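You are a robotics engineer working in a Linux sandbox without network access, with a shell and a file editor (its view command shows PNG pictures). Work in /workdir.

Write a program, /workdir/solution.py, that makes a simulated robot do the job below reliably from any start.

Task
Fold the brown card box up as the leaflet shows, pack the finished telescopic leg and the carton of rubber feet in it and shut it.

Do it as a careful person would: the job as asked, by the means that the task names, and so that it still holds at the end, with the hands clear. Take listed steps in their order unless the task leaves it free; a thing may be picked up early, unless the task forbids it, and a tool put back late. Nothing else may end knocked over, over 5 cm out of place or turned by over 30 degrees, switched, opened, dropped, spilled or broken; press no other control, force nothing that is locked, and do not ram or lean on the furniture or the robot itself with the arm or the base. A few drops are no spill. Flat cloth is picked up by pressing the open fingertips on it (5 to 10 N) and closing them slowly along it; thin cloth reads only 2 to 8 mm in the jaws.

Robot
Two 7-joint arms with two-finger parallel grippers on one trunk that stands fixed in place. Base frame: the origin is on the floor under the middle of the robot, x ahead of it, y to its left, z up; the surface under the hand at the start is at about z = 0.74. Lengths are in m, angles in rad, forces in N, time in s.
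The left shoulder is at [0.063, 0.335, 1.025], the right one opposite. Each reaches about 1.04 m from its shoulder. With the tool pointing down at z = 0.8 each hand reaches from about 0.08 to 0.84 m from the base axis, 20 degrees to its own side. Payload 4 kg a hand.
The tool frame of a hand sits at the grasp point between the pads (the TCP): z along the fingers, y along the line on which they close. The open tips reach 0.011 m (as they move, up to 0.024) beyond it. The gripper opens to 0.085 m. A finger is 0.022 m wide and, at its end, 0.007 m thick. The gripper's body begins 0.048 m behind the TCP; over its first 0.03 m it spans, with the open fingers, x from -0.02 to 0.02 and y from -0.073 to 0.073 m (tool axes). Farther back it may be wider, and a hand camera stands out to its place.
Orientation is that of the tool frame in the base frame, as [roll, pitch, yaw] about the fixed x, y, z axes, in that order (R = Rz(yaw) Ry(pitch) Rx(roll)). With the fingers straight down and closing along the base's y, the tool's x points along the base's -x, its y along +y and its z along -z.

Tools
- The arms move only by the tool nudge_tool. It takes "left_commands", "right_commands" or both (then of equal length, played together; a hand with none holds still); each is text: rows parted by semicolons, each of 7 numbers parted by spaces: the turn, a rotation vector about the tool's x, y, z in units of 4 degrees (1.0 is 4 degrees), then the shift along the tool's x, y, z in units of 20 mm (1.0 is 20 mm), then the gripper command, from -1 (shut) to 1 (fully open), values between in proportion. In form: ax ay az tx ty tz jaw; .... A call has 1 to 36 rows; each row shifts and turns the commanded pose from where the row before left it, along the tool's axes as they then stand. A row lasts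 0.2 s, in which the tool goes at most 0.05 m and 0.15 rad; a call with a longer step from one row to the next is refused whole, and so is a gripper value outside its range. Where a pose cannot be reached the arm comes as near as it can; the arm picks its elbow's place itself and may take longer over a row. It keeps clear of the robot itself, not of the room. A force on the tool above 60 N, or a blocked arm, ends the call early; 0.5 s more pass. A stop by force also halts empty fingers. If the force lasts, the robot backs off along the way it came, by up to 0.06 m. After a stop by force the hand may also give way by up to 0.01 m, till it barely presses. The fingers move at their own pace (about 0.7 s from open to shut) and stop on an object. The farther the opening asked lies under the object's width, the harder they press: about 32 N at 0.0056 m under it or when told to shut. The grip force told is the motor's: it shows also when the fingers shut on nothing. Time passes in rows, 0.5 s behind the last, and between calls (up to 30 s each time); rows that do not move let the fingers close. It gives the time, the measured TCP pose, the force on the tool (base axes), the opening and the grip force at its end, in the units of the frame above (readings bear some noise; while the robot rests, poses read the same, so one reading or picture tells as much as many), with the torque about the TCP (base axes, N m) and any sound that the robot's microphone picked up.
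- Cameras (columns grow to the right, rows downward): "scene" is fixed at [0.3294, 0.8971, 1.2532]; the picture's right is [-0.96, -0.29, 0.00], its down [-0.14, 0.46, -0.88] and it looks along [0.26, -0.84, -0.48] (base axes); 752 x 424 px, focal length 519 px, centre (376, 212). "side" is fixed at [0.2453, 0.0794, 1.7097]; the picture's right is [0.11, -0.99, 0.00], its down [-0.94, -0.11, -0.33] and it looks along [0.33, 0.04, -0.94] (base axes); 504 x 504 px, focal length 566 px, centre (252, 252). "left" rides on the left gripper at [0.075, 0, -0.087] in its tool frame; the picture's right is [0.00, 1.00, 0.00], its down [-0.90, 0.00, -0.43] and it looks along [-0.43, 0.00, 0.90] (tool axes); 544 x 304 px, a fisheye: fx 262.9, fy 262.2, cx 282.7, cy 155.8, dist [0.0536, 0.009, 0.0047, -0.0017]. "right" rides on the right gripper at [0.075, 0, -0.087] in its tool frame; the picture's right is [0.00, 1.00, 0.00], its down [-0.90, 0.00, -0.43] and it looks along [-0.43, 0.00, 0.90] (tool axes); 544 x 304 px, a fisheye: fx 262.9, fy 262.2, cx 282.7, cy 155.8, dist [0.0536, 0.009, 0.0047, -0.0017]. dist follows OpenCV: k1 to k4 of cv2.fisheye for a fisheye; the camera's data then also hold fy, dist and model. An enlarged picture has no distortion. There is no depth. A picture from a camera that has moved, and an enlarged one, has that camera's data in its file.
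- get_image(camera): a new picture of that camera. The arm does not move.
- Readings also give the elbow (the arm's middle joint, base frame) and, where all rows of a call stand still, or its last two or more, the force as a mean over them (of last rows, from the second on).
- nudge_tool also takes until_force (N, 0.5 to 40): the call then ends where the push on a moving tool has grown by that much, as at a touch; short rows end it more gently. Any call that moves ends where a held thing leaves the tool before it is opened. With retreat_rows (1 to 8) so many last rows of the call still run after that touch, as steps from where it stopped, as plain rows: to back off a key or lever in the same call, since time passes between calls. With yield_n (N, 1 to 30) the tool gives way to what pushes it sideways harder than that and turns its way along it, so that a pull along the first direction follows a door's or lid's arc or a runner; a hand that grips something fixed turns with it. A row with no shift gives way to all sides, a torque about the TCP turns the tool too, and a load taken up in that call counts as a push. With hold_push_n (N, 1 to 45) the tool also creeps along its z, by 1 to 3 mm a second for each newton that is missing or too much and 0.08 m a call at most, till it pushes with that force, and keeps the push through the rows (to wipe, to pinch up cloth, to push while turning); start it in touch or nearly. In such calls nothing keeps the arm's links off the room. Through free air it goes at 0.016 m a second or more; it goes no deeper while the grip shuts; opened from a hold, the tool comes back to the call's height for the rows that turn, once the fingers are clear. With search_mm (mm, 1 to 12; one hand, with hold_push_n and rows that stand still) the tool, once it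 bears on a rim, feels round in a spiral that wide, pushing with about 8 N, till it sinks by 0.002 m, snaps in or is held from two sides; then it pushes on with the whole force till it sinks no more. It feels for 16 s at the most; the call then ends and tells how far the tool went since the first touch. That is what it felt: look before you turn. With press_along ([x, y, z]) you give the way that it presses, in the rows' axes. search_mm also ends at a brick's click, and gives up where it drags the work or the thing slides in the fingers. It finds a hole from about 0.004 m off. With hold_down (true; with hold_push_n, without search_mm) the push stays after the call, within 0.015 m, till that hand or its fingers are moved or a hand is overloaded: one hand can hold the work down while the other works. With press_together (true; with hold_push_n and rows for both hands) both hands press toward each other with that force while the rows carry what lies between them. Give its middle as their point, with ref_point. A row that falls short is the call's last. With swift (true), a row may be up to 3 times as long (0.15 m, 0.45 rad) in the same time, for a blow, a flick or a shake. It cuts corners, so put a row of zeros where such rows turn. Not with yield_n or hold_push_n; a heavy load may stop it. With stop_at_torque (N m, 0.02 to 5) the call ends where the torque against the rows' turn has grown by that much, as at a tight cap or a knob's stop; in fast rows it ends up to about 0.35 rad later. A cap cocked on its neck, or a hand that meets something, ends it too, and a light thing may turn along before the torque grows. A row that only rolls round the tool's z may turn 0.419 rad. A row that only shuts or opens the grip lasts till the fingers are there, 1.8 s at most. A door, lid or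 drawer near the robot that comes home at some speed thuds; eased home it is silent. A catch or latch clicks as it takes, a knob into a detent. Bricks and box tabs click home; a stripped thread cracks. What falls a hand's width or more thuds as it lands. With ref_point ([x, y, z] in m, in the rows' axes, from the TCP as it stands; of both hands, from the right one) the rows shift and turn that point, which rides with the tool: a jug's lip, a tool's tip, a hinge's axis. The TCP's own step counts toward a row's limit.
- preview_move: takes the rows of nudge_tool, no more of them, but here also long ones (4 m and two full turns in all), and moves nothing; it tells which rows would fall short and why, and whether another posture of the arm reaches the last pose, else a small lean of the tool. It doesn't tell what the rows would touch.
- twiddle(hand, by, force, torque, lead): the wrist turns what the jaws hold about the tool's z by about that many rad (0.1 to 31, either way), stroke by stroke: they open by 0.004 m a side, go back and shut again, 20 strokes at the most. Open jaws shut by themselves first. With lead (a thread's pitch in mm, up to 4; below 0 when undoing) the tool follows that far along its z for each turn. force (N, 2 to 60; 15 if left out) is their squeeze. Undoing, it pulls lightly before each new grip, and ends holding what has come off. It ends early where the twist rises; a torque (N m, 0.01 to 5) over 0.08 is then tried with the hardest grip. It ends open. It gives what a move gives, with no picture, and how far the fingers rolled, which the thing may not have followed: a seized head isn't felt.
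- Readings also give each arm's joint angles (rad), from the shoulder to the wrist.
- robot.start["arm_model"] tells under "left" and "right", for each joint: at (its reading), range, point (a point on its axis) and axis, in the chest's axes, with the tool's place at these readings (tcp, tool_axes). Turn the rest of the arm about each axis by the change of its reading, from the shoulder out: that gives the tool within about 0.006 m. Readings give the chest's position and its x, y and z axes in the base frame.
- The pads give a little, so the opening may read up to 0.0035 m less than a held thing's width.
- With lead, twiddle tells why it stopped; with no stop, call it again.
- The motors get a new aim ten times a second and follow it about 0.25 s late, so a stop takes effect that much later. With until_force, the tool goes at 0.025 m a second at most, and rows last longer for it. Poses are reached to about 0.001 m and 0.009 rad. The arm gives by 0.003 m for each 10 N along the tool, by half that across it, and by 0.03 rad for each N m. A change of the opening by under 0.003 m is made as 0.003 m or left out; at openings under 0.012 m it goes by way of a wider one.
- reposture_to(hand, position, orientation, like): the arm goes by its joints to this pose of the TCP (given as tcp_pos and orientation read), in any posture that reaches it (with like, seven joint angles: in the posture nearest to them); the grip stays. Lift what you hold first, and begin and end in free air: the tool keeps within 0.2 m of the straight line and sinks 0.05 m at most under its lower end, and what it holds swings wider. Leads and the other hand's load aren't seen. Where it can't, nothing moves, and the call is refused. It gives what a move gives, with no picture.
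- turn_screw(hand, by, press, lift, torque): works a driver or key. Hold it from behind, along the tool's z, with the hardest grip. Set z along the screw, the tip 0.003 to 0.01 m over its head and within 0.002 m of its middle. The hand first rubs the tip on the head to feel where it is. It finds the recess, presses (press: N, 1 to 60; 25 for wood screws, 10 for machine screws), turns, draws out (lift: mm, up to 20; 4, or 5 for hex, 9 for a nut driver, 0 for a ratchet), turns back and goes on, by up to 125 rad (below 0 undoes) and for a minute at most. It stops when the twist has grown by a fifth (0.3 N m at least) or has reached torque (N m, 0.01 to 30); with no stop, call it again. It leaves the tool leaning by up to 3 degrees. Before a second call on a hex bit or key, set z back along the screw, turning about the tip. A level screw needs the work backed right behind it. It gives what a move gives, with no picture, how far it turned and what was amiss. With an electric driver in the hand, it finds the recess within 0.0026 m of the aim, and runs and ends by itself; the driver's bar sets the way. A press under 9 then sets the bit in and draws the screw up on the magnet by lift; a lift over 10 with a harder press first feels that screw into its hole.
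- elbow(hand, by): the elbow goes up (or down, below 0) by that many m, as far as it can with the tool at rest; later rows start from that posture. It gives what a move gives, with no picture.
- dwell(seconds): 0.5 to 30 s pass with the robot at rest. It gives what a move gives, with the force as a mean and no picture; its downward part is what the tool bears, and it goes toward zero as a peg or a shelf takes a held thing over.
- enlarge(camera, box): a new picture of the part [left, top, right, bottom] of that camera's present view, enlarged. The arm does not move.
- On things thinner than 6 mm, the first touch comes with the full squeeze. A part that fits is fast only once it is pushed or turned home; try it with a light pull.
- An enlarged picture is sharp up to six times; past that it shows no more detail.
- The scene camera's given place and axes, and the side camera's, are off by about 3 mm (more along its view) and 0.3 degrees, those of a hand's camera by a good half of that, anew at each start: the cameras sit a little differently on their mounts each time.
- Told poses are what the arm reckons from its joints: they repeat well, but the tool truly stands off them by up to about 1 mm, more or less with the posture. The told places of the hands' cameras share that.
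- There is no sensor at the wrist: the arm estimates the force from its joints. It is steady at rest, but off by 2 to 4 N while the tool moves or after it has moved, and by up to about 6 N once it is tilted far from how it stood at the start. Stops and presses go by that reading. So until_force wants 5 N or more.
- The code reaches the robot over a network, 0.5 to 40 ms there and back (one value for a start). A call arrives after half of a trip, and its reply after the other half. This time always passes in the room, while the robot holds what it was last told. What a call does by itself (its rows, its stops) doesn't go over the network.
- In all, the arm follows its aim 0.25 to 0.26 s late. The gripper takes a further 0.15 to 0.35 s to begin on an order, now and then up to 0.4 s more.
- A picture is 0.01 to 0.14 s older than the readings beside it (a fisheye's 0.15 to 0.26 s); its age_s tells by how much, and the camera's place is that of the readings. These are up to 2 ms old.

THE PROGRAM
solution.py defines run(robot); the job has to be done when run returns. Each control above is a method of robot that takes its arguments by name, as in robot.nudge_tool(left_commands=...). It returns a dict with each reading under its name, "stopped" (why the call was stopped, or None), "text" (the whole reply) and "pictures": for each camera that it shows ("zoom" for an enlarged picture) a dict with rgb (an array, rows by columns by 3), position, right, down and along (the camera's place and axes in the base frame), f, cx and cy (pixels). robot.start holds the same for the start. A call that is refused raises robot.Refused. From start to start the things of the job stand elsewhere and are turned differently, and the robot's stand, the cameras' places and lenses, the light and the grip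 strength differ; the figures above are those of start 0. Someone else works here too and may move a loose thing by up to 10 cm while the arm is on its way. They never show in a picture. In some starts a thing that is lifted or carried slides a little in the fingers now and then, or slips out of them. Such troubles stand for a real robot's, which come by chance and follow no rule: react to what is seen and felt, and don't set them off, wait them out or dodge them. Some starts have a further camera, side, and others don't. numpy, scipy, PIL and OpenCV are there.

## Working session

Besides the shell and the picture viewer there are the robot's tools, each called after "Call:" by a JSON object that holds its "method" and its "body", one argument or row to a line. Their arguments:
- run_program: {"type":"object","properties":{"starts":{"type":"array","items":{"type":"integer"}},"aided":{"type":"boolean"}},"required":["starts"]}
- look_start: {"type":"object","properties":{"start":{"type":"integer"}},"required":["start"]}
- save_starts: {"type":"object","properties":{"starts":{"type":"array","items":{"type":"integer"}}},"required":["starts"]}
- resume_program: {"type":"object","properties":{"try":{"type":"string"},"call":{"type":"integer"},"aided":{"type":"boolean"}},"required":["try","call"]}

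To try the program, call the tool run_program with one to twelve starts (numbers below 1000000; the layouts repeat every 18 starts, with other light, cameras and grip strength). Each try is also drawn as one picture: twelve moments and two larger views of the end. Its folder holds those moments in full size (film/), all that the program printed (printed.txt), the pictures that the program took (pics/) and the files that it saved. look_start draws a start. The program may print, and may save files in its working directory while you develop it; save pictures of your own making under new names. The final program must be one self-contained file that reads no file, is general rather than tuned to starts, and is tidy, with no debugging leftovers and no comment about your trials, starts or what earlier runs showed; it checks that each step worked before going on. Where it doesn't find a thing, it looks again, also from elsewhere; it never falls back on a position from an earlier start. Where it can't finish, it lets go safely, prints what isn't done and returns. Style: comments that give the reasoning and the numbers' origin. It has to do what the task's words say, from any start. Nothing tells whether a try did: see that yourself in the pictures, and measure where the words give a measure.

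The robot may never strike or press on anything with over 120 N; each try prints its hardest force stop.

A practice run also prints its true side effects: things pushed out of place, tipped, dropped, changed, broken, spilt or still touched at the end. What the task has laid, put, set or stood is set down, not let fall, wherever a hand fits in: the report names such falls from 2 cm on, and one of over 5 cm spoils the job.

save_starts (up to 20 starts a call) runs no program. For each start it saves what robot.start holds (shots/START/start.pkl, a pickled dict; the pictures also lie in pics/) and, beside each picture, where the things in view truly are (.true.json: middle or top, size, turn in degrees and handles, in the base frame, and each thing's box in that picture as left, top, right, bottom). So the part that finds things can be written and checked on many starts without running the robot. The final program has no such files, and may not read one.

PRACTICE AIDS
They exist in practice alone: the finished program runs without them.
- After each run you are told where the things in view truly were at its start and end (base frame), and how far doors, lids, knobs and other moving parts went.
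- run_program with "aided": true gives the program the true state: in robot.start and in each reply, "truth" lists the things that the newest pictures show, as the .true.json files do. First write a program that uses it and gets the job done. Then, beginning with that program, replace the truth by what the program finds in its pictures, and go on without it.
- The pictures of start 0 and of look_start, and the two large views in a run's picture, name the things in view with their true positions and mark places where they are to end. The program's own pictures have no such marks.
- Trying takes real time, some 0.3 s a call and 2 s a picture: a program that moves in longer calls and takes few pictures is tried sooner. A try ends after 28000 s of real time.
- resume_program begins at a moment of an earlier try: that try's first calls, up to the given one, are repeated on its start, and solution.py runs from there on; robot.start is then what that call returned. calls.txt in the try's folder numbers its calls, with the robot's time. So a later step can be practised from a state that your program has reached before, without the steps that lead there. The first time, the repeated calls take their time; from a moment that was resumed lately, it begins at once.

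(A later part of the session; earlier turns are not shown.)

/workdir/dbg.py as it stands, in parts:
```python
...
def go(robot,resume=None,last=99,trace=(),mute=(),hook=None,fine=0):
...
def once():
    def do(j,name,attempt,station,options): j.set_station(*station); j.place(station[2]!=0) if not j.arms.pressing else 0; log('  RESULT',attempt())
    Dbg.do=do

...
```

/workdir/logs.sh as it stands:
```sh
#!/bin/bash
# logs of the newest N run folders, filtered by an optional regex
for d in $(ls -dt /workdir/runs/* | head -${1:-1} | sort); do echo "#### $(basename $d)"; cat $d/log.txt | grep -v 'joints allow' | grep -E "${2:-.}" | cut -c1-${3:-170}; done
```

Call:
{"method": "run_program", "body": {
  "starts": [3,20,21,22,23,24,25,27],
  "aided": true
}}

```text
start 3: the program ran to its end; ended at 841 s after 506 calls; force stops 0; side effects: none; picture: runs/062_start3/film.png
truly, at the start (base frame, m): brown card box middle [0.427, 0.155, 0.741], turned -84.0 degrees; finished telescopic leg middle [0.339, -0.197, 0.76], turned 91.0 degrees; brown card box inside top [0.429, 0.155, 0.743], turned -84.0 degrees; carton of rubber feet middle [0.401, -0.199, 0.76], turned 91.0 degrees; brown card box left back ear middle [0.506, 0.287, 0.741], turned to 0.0 degrees (shut 90.0, open 0.0); brown card box left side middle [0.414, 0.277, 0.741], turned to 0.0 degrees (shut 90.0, open 0.0); brown card box back wall middle [0.52, 0.164, 0.741], turned to -0.0 degrees (shut 90.0, open 0.0); brown card box left lid wing middle [0.599, 0.285, 0.741], turned to 0.0 degrees (shut 90.0, open 0.0); brown card box lid middle [0.607, 0.174, 0.741], turned to -0.0 degrees (shut 90.0, open 0.0); brown card box left front ear middle [0.322, 0.267, 0.741],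 turned to -0.0 degrees (shut 90.0, open 0.0); brown card box front wall middle [0.334, 0.145, 0.741], turned to -0.0 degrees (shut 90.0, open 0.0); order board middle [0.371, -0.19, 0.752], turned 1.0 degrees; brown card box wall top middle [0.305, 0.142, 0.741], turned to -0.0 degrees (shut 90.0, open 0.0); brown card box right back ear middle [0.532, 0.042, 0.741], turned to 0.0 degrees (shut 90.0, open 0.0); brown card box lid flap middle [0.69, 0.182, 0.741], turned to 0.0 degrees (shut 90.0, open 0.0); brown card box right side middle [0.44, 0.032, 0.741], turned to 0.0 degrees (shut 90.0, open 0.0)
truly, at the end (base frame, m): brown card box middle [0.428, 0.19, 0.741], turned -50.0 degrees; finished telescopic leg middle [0.457, 0.215, 0.754], turned 130.0 degrees; brown card box inside top [0.429, 0.191, 0.743], turned -50.0 degrees; carton of rubber feet middle [0.42, 0.183, 0.754], turned 130.0 degrees; brown card box left back ear middle [0.434, 0.282, 0.768], turned to 89.5 degrees (shut 90.0, open 0.0); brown card box left lid wing middle [0.372, 0.263, 0.776], turned to 88.1 degrees (shut 90.0, open 0.0); brown card box wall top middle [0.379, 0.149, 0.795], turned to 87.5 degrees (shut 90.0, open 0.0); brown card box left side middle [0.366, 0.264, 0.768], turned to 89.9 degrees (shut 90.0, open 0.0); brown card box right lid wing middle [0.49, 0.121, 0.776], turned to 88.0 degrees (shut 90.0, open 0.0); brown card box lid flap middle [0.386, 0.154, 0.775], turned to 88.2 degrees (shut 90.0, open 0.0); brown card box front wall middle [0.377, 0.147, 0.768], turned to 89.5 degrees (shut 90.0, open 0.0); brown card box right side middle [0.49, 0.116, 0.768], turned to 89.8 degrees (shut 90.0, open 0.0); brown card box inner wall middle [0.382, 0.151,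 0.769], turned to 91.7 degrees (shut 90.0, open 0.0); brown card box lid middle [0.434, 0.194, 0.796], turned to 91.4 degrees (shut 90.0, open 0.0); brown card box back wall middle [0.48, 0.233, 0.768], turned to 87.5 degrees (shut 90.0, open 0.0); brown card box right back ear middle [0.52, 0.179, 0.768], turned to 89.5 degrees (shut 90.0, open 0.0)
truly, parts that move: brown card box left back ear turns from 90 (shut) to 0 (open) degrees: 0 at the start, -34.2 to 148.8 on the way, 89.5 at the end; brown card box left side turns from 90 (shut) to 0 (open) degrees: 0 at the start, 0 to 148.4 on the way, 89.9 at the end; brown card box back wall turns from 90 (shut) to 0 (open) degrees: -0 at the start, -1 to 90.5 on the way, 87.5 at the end; brown card box left lid wing turns from 90 (shut) to 0 (open) degrees: 0 at the start, -0.1 to 149.5 on the way, 88.1 at the end; brown card box lid turns from 90 (shut) to 0 (open) degrees: -0 at the start, -0.5 to 91.4 on the way, 91.4 at the end; brown card box left front ear turns from 90 (shut) to 0 (open) degrees: -0 at the start, -34.3 to 148.6 on the way, 89.6 at the end; brown card box front wall turns from 90 (shut) to 0 (open) degrees: -0 at the start, -0 to 90.8 on the way, 89.5 at the end; brown card box wall top turns from 90 (shut) to 0 (open) degrees: -0 at the start, -0 to 98.3 on the way, 87.5 at the end

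start 20: the program ran to its end; ended at 921 s after 565 calls; force stops 0; side effects: none; picture: runs/062_start20/film.png
truly, at the start (base frame, m): brown card box middle [0.565, 0.173, 0.741], turned -9.0 degrees; finished telescopic leg middle [0.588, -0.169, 0.76], turned -26.0 degrees; brown card box inside top [0.565, 0.174, 0.743], turned -9.0 degrees; carton of rubber feet middle [0.557, -0.223, 0.76], turned -26.0 degrees; brown card box left back ear middle [0.458, 0.283, 0.741], turned to 0.0 degrees (shut 90.0, open 0.0); brown card box left side middle [0.443, 0.192, 0.741], turned to -0.0 degrees (shut 90.0, open 0.0); brown card box back wall middle [0.579, 0.265, 0.741], turned to -0.0 degrees (shut 90.0, open 0.0); brown card box left lid wing middle [0.484, 0.372, 0.741], turned to 0.0 degrees (shut 90.0, open 0.0); brown card box left front ear middle [0.428, 0.101, 0.741], turned to -0.0 degrees (shut 90.0, open 0.0); brown card box lid middle [0.593, 0.352, 0.741], turned to -0.0 degrees (shut 90.0, open 0.0); brown card box front wall middle [0.55, 0.08, 0.741], turned to -0.0 degrees (shut 90.0, open 0.0); order board middle [0.579, -0.2, 0.752], turned -116.0 degrees; brown card box inner wall middle [0.54, 0.022, 0.741], turned to 0.0 degrees (shut 90.0, open 0.0); brown card box wall top middle [0.545, 0.051, 0.741], turned to -0.0 degrees (shut 90.0, open 0.0); brown card box right back ear middle [0.701, 0.244, 0.741], turned to 0.0 degrees (shut 90.0, open 0.0); brown card box right side middle [0.686, 0.153, 0.741], turned to -0.0 degrees (shut 90.0, open 0.0)
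truly, at the end (base frame, m): brown card box middle [0.43, 0.189, 0.741], turned -50.0 degrees; finished telescopic leg middle [0.457, 0.214, 0.754], turned -50.0 degrees; brown card box inside top [0.431, 0.19, 0.743], turned -50.0 degrees; carton of rubber feet middle [0.421, 0.183, 0.754], turned -50.0 degrees; brown card box left back ear middle [0.435, 0.282, 0.768], turned to 89.5 degrees (shut 90.0, open 0.0); brown card box left lid wing middle [0.373, 0.263, 0.776], turned to 87.9 degrees (shut 90.0, open 0.0); brown card box wall top middle [0.381, 0.148, 0.795], turned to 82.3 degrees (shut 90.0, open 0.0); brown card box left side middle [0.367, 0.263, 0.768], turned to 89.2 degrees (shut 90.0, open 0.0); brown card box right lid wing middle [0.492, 0.121, 0.776], turned to 87.9 degrees (shut 90.0, open 0.0); brown card box lid flap middle [0.388, 0.154, 0.775], turned to 88.3 degrees (shut 90.0, open 0.0); brown card box front wall middle [0.379, 0.146, 0.768], turned to 89.5 degrees (shut 90.0, open 0.0); brown card box inner wall middle [0.384, 0.151, 0.769], turned to 96.9 degrees (shut 90.0, open 0.0); brown card box right side middle [0.492, 0.115, 0.768], turned to 89.2 degrees (shut 90.0, open 0.0); brown card box lid middle [0.435, 0.194, 0.796], turned to 91.3 degrees (shut 90.0, open 0.0); brown card box back wall middle [0.482, 0.233, 0.768], turned to 87.5 degrees (shut 90.0, open 0.0); brown card box left front ear middle [0.338, 0.2, 0.768], turned to 89.6 degrees (shut 90.0, open 0.0)
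truly, parts that move: brown card box left back ear turns from 90 (shut) to 0 (open) degrees: 0 at the start, -35.3 to 149.2 on the way, 89.5 at the end; brown card box left side turns from 90 (shut) to 0 (open) degrees: -0 at the start, -0 to 148.6 on the way, 89.2 at the end; brown card box back wall turns from 90 (shut) to 0 (open) degrees: -0 at the start, -1.1 to 90.5 on the way, 87.5 at the end; brown card box left lid wing turns from 90 (shut) to 0 (open) degrees: 0 at the start, -0.1 to 148.7 on the way, 87.9 at the end; brown card box left front ear turns from 90 (shut) to 0 (open) degrees: -0 at the start, -35.4 to 148.1 on the way, 89.6 at the end; brown card box lid turns from 90 (shut) to 0 (open) degrees: -0 at the start, -0.5 to 91.3 on the way, 91.3 at the end; brown card box front wall turns from 90 (shut) to 0 (open) degrees: -0 at the start, -0 to 90.8 on the way, 89.5 at the end; brown card box inner wall turns from 90 (shut) to 0 (open) degrees: 0 at the start, 0 to 111.3 on the way, 96.9 at the end

start 21: the program ran to its end; ended at 621 s after 398 calls; force stops 0; side effects: spares box is still touched; picture: runs/062_start21/film.png
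truly, at the start (base frame, m): brown card box middle [0.427, 0.155, 0.741], turned -84.0 degrees; finished telescopic leg middle [0.339, -0.197, 0.76], turned 91.0 degrees; brown card box inside top [0.429, 0.155, 0.743], turned -84.0 degrees; carton of rubber feet middle [0.401, -0.2, 0.76], turned 91.0 degrees; brown card box left back ear middle [0.506, 0.287, 0.741], turned to 0.0 degrees (shut 90.0, open 0.0); brown card box back wall middle [0.52, 0.164, 0.741], turned to -0.0 degrees (shut 90.0, open 0.0); brown card box left side middle [0.414, 0.277, 0.741], turned to 0.0 degrees (shut 90.0, open 0.0); brown card box left lid wing middle [0.599, 0.285, 0.741], turned to 0.0 degrees (shut 90.0, open 0.0); order board middle [0.371, -0.19, 0.752], turned 1.0 degrees; brown card box lid middle [0.607, 0.173, 0.741], turned to -0.0 degrees (shut 90.0, open 0.0); brown card box left front ear middle [0.322, 0.267, 0.741], turned to -0.0 degrees (shut 90.0, open 0.0); brown card box front wall middle [0.334, 0.145, 0.741], turned to -0.0 degrees (shut 90.0, open 0.0); brown card box right back ear middle [0.532, 0.042, 0.741], turned to 0.0 degrees (shut 90.0, open 0.0); brown card box lid flap middle [0.69, 0.182, 0.741], turned to 0.0 degrees (shut 90.0, open 0.0); brown card box right side middle [0.44, 0.032, 0.741], turned to 0.0 degrees (shut 90.0, open 0.0); brown card box wall top middle [0.305, 0.142, 0.741], turned to -0.0 degrees (shut 90.0, open 0.0)
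truly, at the end (base frame, m): brown card box middle [0.474, 0.187, 0.741], turned -90.0 degrees; finished telescopic leg middle [0.339, -0.197, 0.76], turned 91.0 degrees; brown card box inside top [0.476, 0.187, 0.743], turned -90.0 degrees; carton of rubber feet middle [0.401, -0.2, 0.76], turned 91.0 degrees; brown card box back wall middle [0.568, 0.186, 0.741], turned to 0.2 degrees (shut 90.0, open 0.0); brown card box right back ear middle [0.538, 0.117, 0.77], turned to 88.6 degrees (shut 90.0, open 0.0); brown card box left back ear middle [0.54, 0.255, 0.77], turned to 87.2 degrees (shut 90.0, open 0.0); brown card box right side middle [0.474, 0.089, 0.768], turned to 86.1 degrees (shut 90.0, open 0.0); brown card box left front ear middle [0.41, 0.256, 0.77], turned to 86.0 degrees (shut 90.0, open 0.0); brown card box right front ear middle [0.409, 0.118, 0.77], turned to 87.9 degrees (shut 90.0, open 0.0); brown card box front wall middle [0.381, 0.188, 0.743], turned to 3.2 degrees (shut 90.0, open 0.0); brown card box left side middle [0.475, 0.285, 0.768], turned to 86.6 degrees (shut 90.0, open 0.0); brown card box wall top middle [0.351, 0.188, 0.745], turned to 0.6 degrees (shut 90.0, open 0.0); brown card box lid middle [0.656, 0.185, 0.742], turned to -0.2 degrees (shut 90.0, open 0.0); brown card box inner wall middle [0.322, 0.188, 0.747], turned to 0.2 degrees (shut 90.0, open 0.0); brown card box right lid wing middle [0.658, 0.074, 0.742], turned to 0.0 degrees (shut 90.0, open 0.0)
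truly, parts that move: brown card box left back ear turns from 90 (shut) to 0 (open) degrees: 0 at the start, -40.7 to 149.2 on the way, 87.2 at the end; brown card box back wall turns from 90 (shut) to 0 (open) degrees: -0 at the start, -0 to 0.2 on the way, 0.2 at the end; brown card box left side turns from 90 (shut) to 0 (open) degrees: 0 at the start, 0 to 150 on the way, 86.6 at the end; brown card box left lid wing turns from 90 (shut) to 0 (open) degrees: 0 at the start, 0 to 0.1 on the way, 0.1 at the end; brown card box lid turns from 90 (shut) to 0 (open) degrees: -0 at the start, -0.2 to -0 on the way, -0.2 at the end; brown card box left front ear turns from 90 (shut) to 0 (open) degrees: -0 at the start, -40.8 to 147 on the way, 86 at the end; brown card box front wall turns from 90 (shut) to 0 (open) degrees: -0 at the start, -0 to 3.3 on the way, 3.2 at the end; brown card box right back ear turns from 90 (shut) to 0 (open) degrees: 0 at the start, -28.5 to 151.3 on the way, 88.6 at the end

start 22: the program ran to its end; ended at 857 s after 522 calls; force stops 0; side effects: none; picture: runs/062_start22/film.png
truly, at the start (base frame, m): brown card box middle [0.415, 0.147, 0.741], turned -67.0 degrees; finished telescopic leg middle [0.424, -0.157, 0.76], turned 75.0 degrees; brown card box inside top [0.417, 0.148, 0.743], turned -67.0 degrees; carton of rubber feet middle [0.483, -0.177, 0.76], turned 75.0 degrees; brown card box left back ear middle [0.452, 0.296, 0.741], turned to 0.0 degrees (shut 90.0, open 0.0); brown card box back wall middle [0.501, 0.183, 0.741], turned to -0.0 degrees (shut 90.0, open 0.0); brown card box left lid wing middle [0.541, 0.321, 0.741], turned to 0.0 degrees (shut 90.0, open 0.0); order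 board middle [0.457, -0.159, 0.752], turned -15.0 degrees; brown card box lid middle [0.582, 0.217, 0.741], turned to -0.0 degrees (shut 90.0, open 0.0); brown card box left side middle [0.367, 0.26, 0.741], turned to 0.0 degrees (shut 90.0, open 0.0); brown card box lid flap middle [0.659, 0.25, 0.741], turned to 0.0 degrees (shut 90.0, open 0.0); brown card box left front ear middle [0.282, 0.224, 0.741], turned to -0.0 degrees (shut 90.0, open 0.0); brown card box right back ear middle [0.548, 0.07, 0.741], turned to 0.0 degrees (shut 90.0, open 0.0); brown card box right front ear middle [0.378, -0.002, 0.741], turned to -0.0 degrees (shut 90.0, open 0.0); brown card box right lid wing middle [0.628, 0.116, 0.741], turned to 0.0 degrees (shut 90.0, open 0.0); brown card box front wall middle [0.329, 0.111, 0.741], turned to -0.0 degrees (shut 90.0, open 0.0)
truly, at the end (base frame, m): brown card box middle [0.407, 0.19, 0.741], turned -51.0 degrees; finished telescopic leg middle [0.436, 0.214, 0.754], turned 130.0 degrees; brown card box inside top [0.409, 0.191, 0.743], turned -51.0 degrees; carton of rubber feet middle [0.4, 0.184, 0.754], turned 130.0 degrees; brown card box left back ear middle [0.414, 0.282, 0.768], turned to 89.5 degrees (shut 90.0, open 0.0); brown card box left lid wing middle [0.351, 0.264, 0.776], turned to 88.1 degrees (shut 90.0, open 0.0); brown card box wall top middle [0.358, 0.15, 0.795], turned to 87.7 degrees (shut 90.0, open 0.0); brown card box left side middle [0.346, 0.264, 0.768], turned to 90.0 degrees (shut 90.0, open 0.0); brown card box right lid wing middle [0.469, 0.121, 0.776], turned to 88.0 degrees (shut 90.0, open 0.0); brown card box lid flap middle [0.365, 0.155, 0.774], turned to 88.1 degrees (shut 90.0,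 open 0.0); brown card box front wall middle [0.356, 0.147, 0.768], turned to 89.5 degrees (shut 90.0, open 0.0); brown card box right side middle [0.469, 0.115, 0.768], turned to 89.8 degrees (shut 90.0, open 0.0); brown card box inner wall middle [0.361, 0.152, 0.769], turned to 91.5 degrees (shut 90.0, open 0.0); brown card box lid middle [0.413, 0.195, 0.795], turned to 91.6 degrees (shut 90.0, open 0.0); brown card box back wall middle [0.46, 0.233, 0.768], turned to 87.5 degrees (shut 90.0, open 0.0); order board middle [0.457, -0.159, 0.752], turned -15.0 degrees
truly, parts that move: brown card box left back ear turns from 90 (shut) to 0 (open) degrees: 0 at the start, -42.6 to 150 on the way, 89.5 at the end; brown card box back wall turns from 90 (shut) to 0 (open) degrees: -0 at the start, -0.9 to 90.8 on the way, 87.5 at the end; brown card box left lid wing turns from 90 (shut) to 0 (open) degrees: 0 at the start, -0.1 to 150.9 on the way, 88.1 at the end; brown card box lid turns from 90 (shut) to 0 (open) degrees: -0 at the start, -0.5 to 91.6 on the way, 91.6 at the end; brown card box left side turns from 90 (shut) to 0 (open) degrees: 0 at the start, 0 to 150.4 on the way, 90 at the end; brown card box lid flap turns from 90 (shut) to 0 (open) degrees: 0 at the start, 0 to 108.5 on the way, 88.1 at the end; brown card box left front ear turns from 90 (shut) to 0 (open) degrees: -0 at the start, -42.7 to 148.5 on the way, 89.6 at the end; brown card box right back ear turns from 90 (shut) to 0 (open) degrees: 0 at the start, -27.9 to 149 on the way, 89.5 at the end

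start 23: the program ran to its end; ended at 876 s after 532 calls; force stops 0; side effects: none; picture: runs/062_start23/film.png
truly, at the start (base frame, m): brown card box middle [0.401, 0.141, 0.741], turned -90.0 degrees; finished telescopic leg middle [0.399, -0.071, 0.76], turned 1.0 degrees; brown card box inside top [0.403, 0.141, 0.743], turned -90.0 degrees; carton of rubber feet middle [0.397, -0.133, 0.76], turned 1.0 degrees; order board middle [0.406, -0.103, 0.752], turned -89.0 degrees; brown card box left back ear middle [0.494, 0.263, 0.741], turned to 0.0 degrees (shut 90.0, open 0.0); brown card box left lid wing middle [0.586, 0.251, 0.741], turned to 0.0 degrees (shut 90.0, open 0.0); brown card box right back ear middle [0.493, 0.017, 0.741], turned to 0.0 degrees (shut 90.0, open 0.0); brown card box left side middle [0.402, 0.264, 0.741], turned to 0.0 degrees (shut 90.0, open 0.0); brown card box right lid wing middle [0.585, 0.028, 0.741], turned to 0.0 degrees (shut 90.0, open 0.0); brown card box right side middle [0.401, 0.017, 0.741], turned to 0.0 degrees (shut 90.0, open 0.0); brown card box back wall middle [0.495, 0.14, 0.741], turned to -0.0 degrees (shut 90.0, open 0.0); brown card box lid middle [0.583, 0.14, 0.741], turned to -0.0 degrees (shut 90.0, open 0.0); brown card box lid flap middle [0.666, 0.139, 0.741], turned to 0.0 degrees (shut 90.0, open 0.0); brown card box left front ear middle [0.309, 0.264, 0.741], turned to -0.0 degrees (shut 90.0, open 0.0); brown card box right front ear middle [0.308, 0.018, 0.741], turned to -0.0 degrees (shut 90.0, open 0.0)
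truly, at the end (base frame, m): brown card box middle [0.418, 0.186, 0.741], turned -52.0 degrees; finished telescopic leg middle [0.447, 0.207, 0.754], turned -52.0 degrees; brown card box inside top [0.42, 0.187, 0.743], turned -52.0 degrees; carton of rubber feet middle [0.411, 0.178, 0.754], turned -51.0 degrees; brown card box left back ear middle [0.426, 0.278, 0.768], turned to 89.5 degrees (shut 90.0, open 0.0); brown card box left lid wing middle [0.364, 0.261, 0.776], turned to 88.0 degrees (shut 90.0, open 0.0); brown card box wall top middle [0.369, 0.146, 0.795], turned to 82.4 degrees (shut 90.0, open 0.0); brown card box left side middle [0.358, 0.261, 0.768], turned to 89.8 degrees (shut 90.0, open 0.0); brown card box right lid wing middle [0.479, 0.116, 0.776], turned to 88.0 degrees (shut 90.0, open 0.0); brown card box right side middle [0.479, 0.11, 0.768], turned to 89.4 degrees (shut 90.0, open 0.0); brown card box lid flap middle [0.375, 0.151, 0.774], turned to 87.9 degrees (shut 90.0, open 0.0); brown card box front wall middle [0.366, 0.144, 0.768], turned to 89.5 degrees (shut 90.0, open 0.0); brown card box inner wall middle [0.372, 0.149, 0.769], turned to 96.8 degrees (shut 90.0, open 0.0); order board middle [0.406, -0.103, 0.752], turned -89.0 degrees; brown card box lid middle [0.424, 0.19, 0.795], turned to 91.8 degrees (shut 90.0, open 0.0); brown card box back wall middle [0.471, 0.228, 0.768], turned to 87.6 degrees (shut 90.0, open 0.0)
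truly, parts that move: brown card box left back ear turns from 90 (shut) to 0 (open) degrees: 0 at the start, -37.4 to 149.7 on the way, 89.5 at the end; brown card box left lid wing turns from 90 (shut) to 0 (open) degrees: 0 at the start, -0.1 to 150.2 on the way, 88 at the end; brown card box right back ear turns from 90 (shut) to 0 (open) degrees: 0 at the start, -27.9 to 149.7 on the way, 89.4 at the end; brown card box left side turns from 90 (shut) to 0 (open) degrees: 0 at the start, 0 to 149.1 on the way, 89.8 at the end; brown card box right lid wing turns from 90 (shut) to 0 (open) degrees: 0 at the start, 0 to 147.7 on the way, 88 at the end; brown card box right side turns from 90 (shut) to 0 (open) degrees: 0 at the start, 0 to 146.8 on the way, 89.4 at the end; brown card box back wall turns from 90 (shut) to 0 (open) degrees: -0 at the start, -0.7 to 90.5 on the way, 87.6 at the end; brown card box lid turns from 90 (shut) to 0 (open) degrees: -0 at the start, -0.5 to 91.8 on the way, 91.8 at the end

start 24: the program ran to its end; ended at 763 s after 508 calls; force stops 0; side effects: spares box is still touched; picture: runs/062_start24/film.png
truly, at the start (base frame, m): brown card box middle [0.397, 0.184, 0.741], turned -109.0 degrees; finished telescopic leg middle [0.432, -0.084, 0.76], turned 37.0 degrees; brown card box inside top [0.398, 0.184, 0.743], turned -109.0 degrees; carton of rubber feet middle [0.465, -0.136, 0.76], turned 37.0 degrees; brown card box left back ear middle [0.525, 0.269, 0.741], turned to 0.0 degrees (shut 90.0, open 0.0); brown card box left side middle [0.437, 0.3, 0.741], turned to 0.0 degrees (shut 90.0, open 0.0); order board middle [0.455, -0.106, 0.752], turned -53.0 degrees; brown card box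 left lid wing middle [0.607, 0.228, 0.741], turned to 0.0 degrees (shut 90.0, open 0.0); brown card box right lid wing middle [0.533, 0.018, 0.741], turned to 0.0 degrees (shut 90.0, open 0.0); brown card box left front ear middle [0.35, 0.331, 0.741], turned to -0.0 degrees (shut 90.0, open 0.0); brown card box back wall middle [0.485, 0.153, 0.741], turned to -0.0 degrees (shut 90.0, open 0.0); brown card box right back ear middle [0.443, 0.037, 0.741], turned to 0.0 degrees (shut 90.0, open 0.0); brown card box lid middle [0.568, 0.124, 0.741], turned to -0.0 degrees (shut 90.0, open 0.0); brown card box front wall middle [0.309, 0.215, 0.741], turned to -0.0 degrees (shut 90.0, open 0.0); brown card box wall top middle [0.28, 0.225, 0.741], turned to -0.0 degrees (shut 90.0, open 0.0); brown card box lid flap middle [0.646, 0.096, 0.741], turned to 0.0 degrees (shut 90.0, open 0.0)
truly, at the end (base frame, m): brown card box middle [0.433, 0.21, 0.741], turned -93.0 degrees; finished telescopic leg middle [0.432, -0.084, 0.76], turned 37.0 degrees; brown card box inside top [0.434, 0.21, 0.743], turned -93.0 degrees; carton of rubber feet middle [0.465, -0.136, 0.76], turned 37.0 degrees; brown card box back wall middle [0.526, 0.205, 0.741], turned to 0.2 degrees (shut 90.0, open 0.0); brown card box right back ear middle [0.493, 0.137, 0.77], turned to 88.6 degrees (shut 90.0, open 0.0); brown card box left back ear middle [0.501, 0.276, 0.77], turned to 87.0 degrees (shut 90.0, open 0.0); brown card box right side middle [0.427, 0.112, 0.768], turned to 85.5 degrees (shut 90.0, open 0.0); brown card box left front ear middle [0.372, 0.283, 0.77], turned to 86.8 degrees (shut 90.0, open 0.0); brown card box right front ear middle [0.363, 0.145, 0.77], turned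 to 85.0 degrees (shut 90.0, open 0.0); brown card box front wall middle [0.34, 0.216, 0.743], turned to 3.2 degrees (shut 90.0, open 0.0); brown card box left side middle [0.438, 0.309, 0.768], turned to 86.1 degrees (shut 90.0, open 0.0); brown card box wall top middle [0.31, 0.218, 0.745], turned to 0.3 degrees (shut 90.0, open 0.0); brown card box lid middle [0.614, 0.2, 0.742], turned to -0.1 degrees (shut 90.0, open 0.0); brown card box inner wall middle [0.281, 0.219, 0.747], turned to -0.1 degrees (shut 90.0, open 0.0); brown card box right lid wing middle [0.61, 0.088, 0.742], turned to -0.0 degrees (shut 90.0, open 0.0)
truly, parts that move: brown card box left back ear turns from 90 (shut) to 0 (open) degrees: 0 at the start, -43.1 to 149.4 on the way, 87 at the end; brown card box left side turns from 90 (shut) to 0 (open) degrees: 0 at the start, -0.1 to 150.6 on the way, 86.1 at the end; brown card box left lid wing turns from 90 (shut) to 0 (open) degrees: 0 at the start, 0 to 0 on the way, 0 at the end; brown card box right lid wing turns from 90 (shut) to 0 (open) degrees: 0 at the start, 0 to 0 on the way, -0 at the end; brown card box left front ear turns from 90 (shut) to 0 (open) degrees: -0 at the start, -43.2 to 148.8 on the way, 86.8 at the end; brown card box back wall turns from 90 (shut) to 0 (open) degrees: -0 at the start, -0 to 0.2 on the way, 0.2 at the end; brown card box right back ear turns from 90 (shut) to 0 (open) degrees: 0 at the start, -27.9 to 150.8 on the way, 88.6 at the end; brown card box lid turns from 90 (shut) to 0 (open) degrees: -0 at the start, -0.1 to -0 on the way, -0.1 at the end

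start 25: the program ran to its end; ended at 875 s after 528 calls; force stops 0; side effects: none; picture: runs/062_start25/film.png
truly, at the start (base frame, m): brown card box middle [0.394, 0.157, 0.741], turned -30.0 degrees; finished telescopic leg middle [0.385, -0.185, 0.76], turned -99.0 degrees; brown card box inside top [0.395, 0.158, 0.743], turned -30.0 degrees; carton of rubber feet middle [0.324, -0.172, 0.76], turned -99.0 degrees; brown card box lid middle [0.485, 0.314, 0.741], turned to -0.0 degrees (shut 90.0, open 0.0); brown card box lid flap middle [0.526, 0.386, 0.741], turned to 0.0 degrees (shut 90.0, open 0.0); brown card box right lid wing middle [0.583, 0.261, 0.741], turned to 0.0 degrees (shut 90.0, open 0.0); brown card box back wall middle [0.441, 0.237, 0.741], turned to -0.0 degrees (shut 90.0, open 0.0); brown card box right back ear middle [0.547, 0.175, 0.741], turned to 0.0 degrees (shut 90.0, open 0.0); order board middle [0.352, -0.186, 0.752], turned 171.0 degrees; brown card box left lid wing middle [0.389, 0.372, 0.741], turned to 0.0 degrees (shut 90.0, open 0.0); brown card box left back ear middle [0.334, 0.298, 0.741], turned to 0.0 degrees (shut 90.0, open 0.0); brown card box right side middle [0.501, 0.095, 0.741], turned to -0.0 degrees (shut 90.0, open 0.0); brown card box right front ear middle [0.455, 0.015, 0.741], turned to -0.0 degrees (shut 90.0, open 0.0); brown card box left side middle [0.287, 0.218, 0.741], turned to -0.0 degrees (shut 90.0, open 0.0); box leaflet middle [0.813, 0.116, 0.873], turned -78.0 degrees
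truly, at the end (base frame, m): brown card box middle [0.383, 0.19, 0.741], turned -50.0 degrees; finished telescopic leg middle [0.413, 0.217, 0.754], turned -50.0 degrees; brown card box inside top [0.385, 0.191, 0.743], turned -50.0 degrees; carton of rubber feet middle [0.376, 0.181, 0.754], turned -50.0 degrees; brown card box left back ear middle [0.389, 0.282, 0.768], turned to 89.5 degrees (shut 90.0, open 0.0); brown card box left lid wing middle [0.327, 0.264, 0.775], turned to 88.1 degrees (shut 90.0, open 0.0); brown card box wall top middle [0.334, 0.149, 0.795], turned to 86.2 degrees (shut 90.0, open 0.0); brown card box left side middle [0.322, 0.264, 0.768], turned to 90.0 degrees (shut 90.0, open 0.0); brown card box right lid wing middle [0.446, 0.121, 0.775], turned to 88.0 degrees (shut 90.0, open 0.0); brown card box front wall middle [0.332, 0.147, 0.768], turned to 89.5 degrees (shut 90.0, open 0.0); brown card box right side middle [0.445, 0.116, 0.768], turned to 89.8 degrees (shut 90.0, open 0.0); brown card box lid flap middle [0.341, 0.155, 0.773], turned to 87.5 degrees (shut 90.0, open 0.0); brown card box inner wall middle [0.337, 0.152, 0.769], turned to 93.0 degrees (shut 90.0, open 0.0); brown card box lid middle [0.389, 0.194, 0.795], turned to 92.2 degrees (shut 90.0, open 0.0); brown card box back wall middle [0.435, 0.233, 0.768], turned to 87.6 degrees (shut 90.0, open 0.0); brown card box right back ear middle [0.475, 0.179, 0.768], turned to 89.5 degrees (shut 90.0, open 0.0)
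truly, parts that move: brown card box lid turns from 90 (shut) to 0 (open) degrees: -0 at the start, -0.6 to 92.2 on the way, 92.2 at the end; brown card box lid flap turns from 90 (shut) to 0 (open) degrees: 0 at the start, 0 to 105.2 on the way, 87.5 at the end; brown card box right lid wing turns from 90 (shut) to 0 (open) degrees: 0 at the start, 0 to 148.1 on the way, 88 at the end; brown card box back wall turns from 90 (shut) to 0 (open) degrees: -0 at the start, -1.2 to 90.5 on the way, 87.6 at the end; brown card box right back ear turns from 90 (shut) to 0 (open) degrees: 0 at the start, -27.9 to 149.1 on the way, 89.5 at the end; brown card box left lid wing turns from 90 (shut) to 0 (open) degrees: 0 at the start, -0.1 to 150.5 on the way, 88.1 at the end; brown card box left back ear turns from 90 (shut) to 0 (open) degrees: 0 at the start, -37.2 to 150 on the way, 89.5 at the end; brown card box right side turns from 90 (shut) to 0 (open) degrees: -0 at the start, -0 to 146.8 on the way, 89.8 at the end

start 27: the program ran to its end; ended at 899 s after 549 calls; force stops 0; side effects: none; picture: runs/062_start27/film.png
truly, at the start (base frame, m): brown card box middle [0.395, 0.182, 0.741], turned -107.0 degrees; finished telescopic leg middle [0.283, -0.127, 0.76], turned 113.0 degrees; brown card box inside top [0.396, 0.181, 0.743], turned -107.0 degrees; carton of rubber feet middle [0.342, -0.106, 0.76], turned 113.0 degrees; brown card box right lid wing middle [0.538, 0.021, 0.741], turned to 0.0 degrees (shut 90.0, open 0.0); brown card box right back ear middle [0.447, 0.037, 0.741], turned to 0.0 degrees (shut 90.0, open 0.0); order board middle [0.31, -0.109, 0.752], turned 23.0 degrees; brown card box back wall middle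 [0.484, 0.154, 0.741], turned to -0.0 degrees (shut 90.0, open 0.0); brown card box right side middle [0.358, 0.064, 0.741], turned to 0.0 degrees (shut 90.0, open 0.0); brown card box left side middle [0.431, 0.299, 0.741], turned to 0.0 degrees (shut 90.0, open 0.0); brown card box front wall middle [0.305, 0.209, 0.741], turned to -0.0 degrees (shut 90.0, open 0.0); brown card box lid middle [0.568, 0.128, 0.741], turned to -0.0 degrees (shut 90.0, open 0.0); brown card box lid flap middle [0.647, 0.104, 0.741], turned to 0.0 degrees (shut 90.0, open 0.0); brown card box left back ear middle [0.519, 0.272, 0.741], turned to 0.0 degrees (shut 90.0, open 0.0); brown card box wall top middle [0.277, 0.218, 0.741], turned to -0.0 degrees (shut 90.0, open 0.0); brown card box left front ear middle [0.342, 0.327, 0.741], turned to -0.0 degrees (shut 90.0, open 0.0)
truly, at the end (base frame, m): brown card box middle [0.405, 0.208, 0.741], turned -50.0 degrees; finished telescopic leg middle [0.432, 0.233, 0.754], turned 130.0 degrees; brown card box inside top [0.406, 0.21, 0.743], turned -50.0 degrees; carton of rubber feet middle [0.397, 0.2, 0.754], turned 130.0 degrees; brown card box left back ear middle [0.41, 0.301, 0.768], turned to 89.5 degrees (shut 90.0, open 0.0); brown card box left lid wing middle [0.348, 0.282, 0.776], turned to 88.0 degrees (shut 90.0, open 0.0); brown card box wall top middle [0.356, 0.168, 0.795], turned to 84.3 degrees (shut 90.0, open 0.0); brown card box left side middle [0.343, 0.282, 0.768], turned to 89.7 degrees (shut 90.0, open 0.0); brown card box right lid wing middle [0.467, 0.14, 0.776], turned to 88.0 degrees (shut 90.0, open 0.0); brown card box lid flap middle [0.363, 0.173, 0.774], turned to 88.1 degrees (shut 90.0, open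 0.0); brown card box front wall middle [0.354, 0.165, 0.768], turned to 89.5 degrees (shut 90.0, open 0.0); brown card box right side middle [0.467, 0.134, 0.768], turned to 89.8 degrees (shut 90.0, open 0.0); brown card box inner wall middle [0.359, 0.17, 0.769], turned to 94.9 degrees (shut 90.0, open 0.0); brown card box lid middle [0.41, 0.213, 0.795], turned to 91.5 degrees (shut 90.0, open 0.0); brown card box back wall middle [0.457, 0.252, 0.768], turned to 87.5 degrees (shut 90.0, open 0.0); order board middle [0.31, -0.109, 0.752], turned 23.0 degrees
truly, parts that move: brown card box right lid wing turns from 90 (shut) to 0 (open) degrees: 0 at the start, 0 to 148 on the way, 88 at the end; brown card box right back ear turns from 90 (shut) to 0 (open) degrees: 0 at the start, -27.9 to 149.7 on the way, 89.5 at the end; brown card box back wall turns from 90 (shut) to 0 (open) degrees: -0 at the start, -0.7 to 90.5 on the way, 87.5 at the end; brown card box right side turns from 90 (shut) to 0 (open) degrees: 0 at the start, -0.1 to 146.8 on the way, 89.8 at the end; brown card box left side turns from 90 (shut) to 0 (open) degrees: 0 at the start, 0 to 150.7 on the way, 89.7 at the end; brown card box front wall turns from 90 (shut) to 0 (open) degrees: -0 at the start, -0 to 90.5 on the way, 89.5 at the end; brown card box lid turns from 90 (shut) to 0 (open) degrees: -0 at the start, -0.6 to 91.5 on the way, 91.5 at the end; brown card box lid flap turns from 90 (shut) to 0 (open) degrees: 0 at the start, 0 to 108.3 on the way, 88.1 at the end
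```

```bash
cd /workdir
./logs.sh 8 'PRINT|STOP|REFUSED|Error|Failed|crash|CHECK.*False' 130 | grep -v 'held thing left'; sed -n '/== step 6/,$p' runs/062_start21/log.txt | cut -c1-200 | head -30; grep -E 'step 6' runs/062_start24/log.txt; grep 'CHECK front' runs/06[12]*/log.txt | cut -c1-70
```

```text
#### 062_start20
PRINT inner wall rolled over and locked: not yet as it should be
#### 062_start21
PRINT inner wall rolled over and locked: not yet as it should be
PRINT inner wall rolled over and locked: not yet as it should be
PRINT inner wall rolled over and locked: not yet as it should be
PRINT inner wall rolled over and locked: not yet as it should be
PRINT inner wall rolled over and locked: not yet as it should be
PRINT inner wall rolled over and locked: not yet as it should be
    raise Failed('six attempts did not work')
core.Failed: six attempts did not work
crash 398 L(41 -12 6)F(-2 -0 30)w0G32 R(-65 1 90)F(1 2 1)w30G0 g137 box -1 -0 1 0 fw=3
#### 062_start22
#### 062_start23
PRINT leg and carton packed: the carton has moved
#### 062_start24
PRINT inner wall rolled over and locked: the box is not seen where it was
PRINT inner wall rolled over and locked: the box is not seen where it was
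PRINT inner wall rolled over and locked: the box is not seen where it was
PRINT inner wall rolled over and locked: the box is not seen where it was
PRINT inner wall rolled over and locked: the box is not seen where it was
PRINT inner wall rolled over and locked: the box is not seen where it was
    raise Failed('six attempts did not work')
core.Failed: six attempts did not work
crash 508 L(42 -13 6)F(-6 2 30)w0G25 R(-64 0 90)F(2 0 2)w30G0  box 1 -1 1 0 fw=3
#### 062_start25
#### 062_start27
PRINT leg and carton packed: the carton has moved
#### 062_start3
== step 6 front wall up call 172 t=311 real=225
  loc 182 [468.2 187.8   0.4] err [ 0.7 -0.8  0.1] hits 80 0.96 x1
  loc 209 [469.8 188.2  -0.3] err [ 0.2 -0.4  0. ] hits 208 0.98 x1 fw 1/3
  CHECK front wall True got 40 true 3 from 13: 11 12 12 13 22 18 20 21 20 27 9 8 7
  done 209 L(-43 -12 6)F(-5 4 40)w0G32 R(-97 -118 104)F(1 2 0)w0G32  box 0 1 1 0 fw=3
  worst gap 140@202 joint 31lj4@173 elbowy -95@205 j6 29@173
== step 7 inner wall rolled over and locked call 209 t=371 real=274
  . 210 L(-43 -12 6)F(-5 4 40)w0G32 R(-97 -118 110)F(1 2 -0)w0G32 g191 box 0 1 1 0 fw=3
  . 211 L(-43 -12 6)F(-5 3 40)w0G32 R(-198 -1 110)F(0 -1 0)w45G0 g155 box 0 -0 1 0 fw=3
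  . 212 L(-45 -13 20)F(-1 -1 -0)w0G34 R(-198 -1 110)F(1 0 -1)w45G0 g158 box 0 -0 2 0 fw=3
  . 213 L(-45 -12 111)F(-1 -1 -2)w0G33 R(-198 -1 110)F(1 0 -1)w45G0 g172 box 0 -0 2 0 fw=3
  . 214 L(42 -11 110)F(-1 -2 -0)w0G34 R(-198 -1 110)F(1 0 -1)w45G0 g153 box 0 -0 2 0 fw=3
  . 215 L(42 -12 13)F(-1 -1 -1)w0G34 R(-198 -1 110)F(1 0 -1)w45G0 g150 box 0 -0 2 0 fw=3
  . 216 L(42 -12 7)F(-1 0 0)w0G33 R(-198 -1 110)F(1 0 -1)w45G0 g150 box 0 -0 1 0 fw=3
  . 217 L(42 -12 6)F(-9 4 30)w0G31 R(-198 -1 110)F(1 0 -1)w45G0 g150 box 0 -0 1 0 fw=3
  loc 220 [470.7 188.   -0.3] err [ 0.7 -0.4 -0.2] hits 136 0.85 x1
  . 221 L(41 -12 6)F(-9 4 30)w0G32 R(-198 -0 109)F(1 0 1)w45G0 g149 box -1 -0 1 0 fw=3
  . 222 L(41 -12 6)F(-8 3 30)w0G32 R(-198 -1 56)F(0 2 1)w45G0 g152 box -1 -0 1 0 fw=3
  . 223 L(42 -12 6)F(-7 3 30)w0G32 R(-96 -0 93)F(1 1 0)w45G0 g150 box 0 -0 1 0 fw=3
  . 224 L(42 -12 6)F(-7 3 30)w0G32 R(-85 -0 92)F(0 -0 -1)w50G0 g151 box 0 -0 1 0 fw=3
  . 225 L(42 -12 6)F(-7 2 30)w0G32 R(-76 0 87)F(1 0 2)w55G0 g152 box 0 -0 1 0 fw=3
  . 226 L(42 -12 6)F(-7 3 30)w0G32 R(-66 0 80)F(1 1 0)w55G0 g156 box 0 -0 1 0 fw=3
  . 227 L(42 -12 6)F(-7 2 30)w0G32 R(-58 0 71)F(1 -0 2)w55G0 g159 box 0 -0 1 0 fw=3
  . 228 L(42 -12 6)F(-7 3 30)w0G32 R(-49 -1 62)F(1 -0 2)w55G0 g164 box 0 -0 1 0 fw=3
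  . 229 L(42 -12 6)F(-7 2 30)w0G32 R(-47 0 57)F(1 -1 0)w55G0 g166 box 0 -0 1 0 fw=3
  . 230 L(42 -12 6)F(-7 2 30)w0G32 R(-49 0 52)F(1 -1 1)w55G0 g171 box 0 -0 1 0 fw=3
  . 231 L(42 -12 6)F(-7 2 30)w0G32 R(-48 -0 47)F(2 2 0)w52G0 g162 box 0 -0 1 0 fw=3
  . 232 L(42 -12 6)F(-7 2 30)w0G32 R(-48 0 38)F(1 1 -1)w46G0 g150 box 0 -0 1 0 fw=3
  . 233 L(42 -12 6)F(-7 2 30)w0G32 R(-50 -0 30)F(2 1 1)w38G0 g140 box 0 -0 1 0 fw=3
  . 234 L(42 -12 6)F(-6 2 30)w0G31 R(-54 -0 23)F(0 1 -0)w29G0 g142 box 0 -0 1 0 fw=3
== step 6 front wall up call 189 t=323 real=231
runs/061_start11/log.txt:  CHECK front wall True got 38 true 39 from 1
runs/061_start15/log.txt:  CHECK front wall True got 48 true 40 from 1
runs/061_start17/log.txt:  CHECK front wall True got 40 true 40 from 1
runs/061_start19/log.txt:  CHECK front wall True got 38 true 38 from 1
runs/061_start2/log.txt:  CHECK front wall True got 38 true 39 from 13
runs/061_start8/log.txt:  CHECK front wall True got 36 true 39 from 13
runs/062_start20/log.txt:  CHECK front wall True got 40 true 40 from 1
runs/062_start21/log.txt:  CHECK front wall True got 40 true 3 from 13
runs/062_start22/log.txt:  CHECK front wall True got 34 true 34 from 1
runs/062_start23/log.txt:  CHECK front wall True got 38 true 39 from 1
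runs/062_start24/log.txt:  CHECK front wall True got 42 true 4 from 13
runs/062_start25/log.txt:  CHECK front wall True got 36 true 39 from 1
runs/062_start27/log.txt:  CHECK front wall True got 38 true 39 from 1
runs/062_start3/log.txt:  CHECK front wall True got 38 true 38 from 13
```

```bash
cd /workdir; cat > solution.py <<'E'
import sys; sys.path.insert(0,'/workdir')
import dbg
def run(robot):
    dbg.once(); dbg.go(robot,resume=('062_start21',6),last=6,mute=('ear','side','wing','left'),trace=(6,),fine=2)
E
```

```text
(no output)
```

Call:
{"method": "resume_program", "body": {
  "try": "062_start21",
  "call": 172,
  "aided": true
}}

```text
start 21: the program ran to its end; ended at 376 s after 48 calls; force stops 0; side effects: spares box is still touched; picture: runs/063_start21/film.png
truly, at the start (base frame, m): brown card box middle [0.427, 0.155, 0.741], turned -84.0 degrees; finished telescopic leg middle [0.339, -0.197, 0.76], turned 91.0 degrees; brown card box inside top [0.429, 0.155, 0.743], turned -84.0 degrees; carton of rubber feet middle [0.401, -0.2, 0.76], turned 91.0 degrees; brown card box left back ear middle [0.506, 0.287, 0.741], turned to 0.0 degrees (shut 90.0, open 0.0); brown card box back wall middle [0.52, 0.164, 0.741], turned to -0.0 degrees (shut 90.0, open 0.0); brown card box left side middle [0.414, 0.277, 0.741], turned to 0.0 degrees (shut 90.0, open 0.0); brown card box left lid wing middle [0.599, 0.285, 0.741], turned to 0.0 degrees (shut 90.0, open 0.0); order board middle [0.371, -0.19, 0.752], turned 1.0 degrees; brown card box lid middle [0.607, 0.173, 0.741], turned to -0.0 degrees (shut 90.0, open 0.0); brown card box left front ear middle [0.322, 0.267, 0.741], turned to -0.0 degrees (shut 90.0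, open 0.0); brown card box front wall middle [0.334, 0.145, 0.741], turned to -0.0 degrees (shut 90.0, open 0.0); brown card box right back ear middle [0.532, 0.042, 0.741], turned to 0.0 degrees (shut 90.0, open 0.0); brown card box lid flap middle [0.69, 0.182, 0.741], turned to 0.0 degrees (shut 90.0, open 0.0); brown card box right side middle [0.44, 0.032, 0.741], turned to 0.0 degrees (shut 90.0, open 0.0); brown card box wall top middle [0.305, 0.142, 0.741], turned to -0.0 degrees (shut 90.0, open 0.0)
truly, at the end (base frame, m): brown card box middle [0.47, 0.189, 0.741], turned -90.0 degrees; finished telescopic leg middle [0.339, -0.197, 0.76], turned 91.0 degrees; brown card box inside top [0.472, 0.189, 0.743], turned -90.0 degrees; carton of rubber feet middle [0.401, -0.2, 0.76], turned 91.0 degrees; brown card box front wall middle [0.377, 0.189, 0.742], turned to 1.9 degrees (shut 90.0, open 0.0); brown card box right front ear middle [0.405, 0.12, 0.77], turned to 88.1 degrees (shut 90.0, open 0.0); brown card box left front ear middle [0.405, 0.258, 0.77], turned to 86.2 degrees (shut 90.0, open 0.0); brown card box wall top middle [0.347, 0.189, 0.743], turned to 0.9 degrees (shut 90.0, open 0.0); brown card box right side middle [0.469, 0.091, 0.768], turned to 86.5 degrees (shut 90.0, open 0.0); brown card box left side middle [0.471, 0.287, 0.768], turned to 86.8 degrees (shut 90.0, open 0.0); brown card box right back ear middle [0.533, 0.119, 0.77], turned to 88.9 degrees (shut 90.0, open 0.0); brown card box inner wall middle [0.318, 0.19, 0.745], turned to 0.2 degrees (shut 90.0, open 0.0); brown card box left back ear middle [0.535, 0.257, 0.77], turned to 87.4 degrees (shut 90.0, open 0.0); brown card box back wall middle [0.563, 0.188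, 0.741], turned to 0.1 degrees (shut 90.0, open 0.0); brown card box lid middle [0.651, 0.187, 0.742], turned to -0.1 degrees (shut 90.0, open 0.0); brown card box right lid wing middle [0.654, 0.076, 0.742], turned to 0.0 degrees (shut 90.0, open 0.0)
truly, parts that move: brown card box left back ear turns from 90 (shut) to 0 (open) degrees: 0 at the start, -40.7 to 149.2 on the way, 87.4 at the end; brown card box back wall turns from 90 (shut) to 0 (open) degrees: -0 at the start, -0 to 0.2 on the way, 0.1 at the end; brown card box left side turns from 90 (shut) to 0 (open) degrees: 0 at the start, 0 to 150 on the way, 86.8 at the end; brown card box left lid wing turns from 90 (shut) to 0 (open) degrees: 0 at the start, 0 to 0.1 on the way, 0.1 at the end; brown card box lid turns from 90 (shut) to 0 (open) degrees: -0 at the start, -0.2 to -0 on the way, -0.1 at the end; brown card box left front ear turns from 90 (shut) to 0 (open) degrees: -0 at the start, -40.8 to 147 on the way, 86.2 at the end; brown card box front wall turns from 90 (shut) to 0 (open) degrees: -0 at the start, -0 to 13.4 on the way, 1.9 at the end; brown card box right back ear turns from 90 (shut) to 0 (open) degrees: 0 at the start, -28.5 to 151.3 on the way, 88.9 at the end
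```

```bash
cd /workdir; ./logs.sh 1 . 130 | tail -42
```

```text
  . 177 R(-110 -115 88)F(1 -0 0)w0G33 g187 box -1 0 1 0 
  . 178 R(-110 -115 88)F(1 -0 -0)w0G32 g189 box -1 0 1 0 
  . 179 R(-110 -115 89)F(1 -0 0)w0G32 g190 box -1 0 1 0 
  loc 182 [468.1 187.7   0.5] err [ 0.9 -0.9  0.1] hits 84 0.96 x1
  . 183 R(-111 -115 90)F(1 1 -0)w0G32 g191 box -1 1 1 0 
  . 184 R(-113 -116 90)F(2 0 1)w0G33 g192 box -1 1 1 0 
  . 185 R(-114 -116 6)F(1 0 0)w0G32 g172 box -1 0 1 0 
  . 186 R(-113 -116 0)F(1 1 -0)w0G32 g171 box -1 0 1 0 
  . 187 R(-113 -116 1)F(1 -1 -1)w0G32 g171 box -1 0 1 0 
  . 188 R(-113 -109 1)F(2 -1 1)w0G33 g165 box -1 0 1 0 
  . 189 R(-113 -107 0)F(-2 -16 6)w0G32 g162 box 1 1 1 0 
  . 190 R(-113 -107 4)F(-2 -12 -3)w0G32 g162 box 1 1 1 0 fw=5
  . 191 R(-112 -107 12)F(-2 -12 -4)w0G32 g162 box 1 1 1 0 fw=13
  . 192 R(-107 -96 23)F(1 0 -0)w0G32 g155 box 1 1 1 0 
  . 194 R(-111 -97 13)F(3 0 0)w0G32 g157 box 1 1 1 0 
  . 195 R(-112 -97 10)F(1 1 -0)w0G32 g157 box 1 1 1 0 
  . 196 R(-112 -116 11)F(1 1 1)w0G33 g171 box 1 1 1 0 
  . 197 R(-113 -115 90)F(2 -1 -0)w0G32 g193 box 1 1 1 0 
  . 198 R(-110 -116 90)F(1 -1 1)w0G32 g191 box 1 1 1 0 
  . 199 R(-111 -115 6)F(0 1 2)w0G32 g169 box 1 1 1 0 
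  . 200 R(-110 -115 0)F(2 1 1)w0G33 g169 box 1 1 1 0 
  . 201 R(-110 -115 0)F(2 1 1)w0G32 g169 box 1 1 1 0 
  . 202 R(-111 -107 0)F(1 -1 -1)w0G32 g164 box 1 1 1 0 
  . 203 R(-111 -107 1)F(-2 -16 7)w0G32 g161 box 1 1 1 0 
  . 204 R(-110 -107 4)F(-3 -13 -1)w0G32 g160 box 1 1 1 0 fw=5
  . 205 R(-109 -107 10)F(-4 -13 -3)w0G32 g159 box 1 1 1 0 fw=12
  . 206 R(-101 -93 24)F(0 3 2)w0G32 g150 box 2 1 1 0 fw=2
  . 207 R(-97 -96 27)F(1 1 0)w0G32 g150 box 2 1 1 0 fw=2
  . 208 R(-91 -96 32)F(-1 0 0)w0G32 g147 box 2 1 1 0 fw=2
  . 209 R(-84 -96 36)F(1 1 -0)w0G32 g145 box 2 1 1 0 fw=2
  . 210 R(-78 -97 39)F(0 0 1)w0G32 g141 box 2 1 1 0 fw=2
  . 211 R(-76 -96 39)F(-3 -0 1)w0G32 g139 box 2 1 1 0 fw=2
  . 213 R(-90 -96 34)F(2 -0 1)w0G32 g146 box 2 1 1 0 fw=2
  . 214 R(-97 -96 27)F(2 2 1)w0G32 g150 box 2 1 1 0 fw=2
  . 215 R(-97 -116 27)F(1 1 1)w0G32 g164 box 2 1 1 0 fw=2
  . 216 R(-98 -115 104)F(2 1 -1)w0G32 g189 box 2 1 1 0 fw=2
  loc 220 [470.4 188.3  -0.5] err [ 0.4 -0.3  0.1] hits 247 0.97 x1 fw 1/2
  CHECK front wall True got 38 true 2 from 13: 11 10 12 13 18 15 19 22 16 19 7 11 7
  RESULT True
  done 220 R(-98 -117 103)F(1 1 -1)w0G32 g189 box -0 1 1 0 fw=2
  worst gap 139@211 joint 31lj4@173 elbowy -94@217 j6 29@173
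== end call 220 real=43
```

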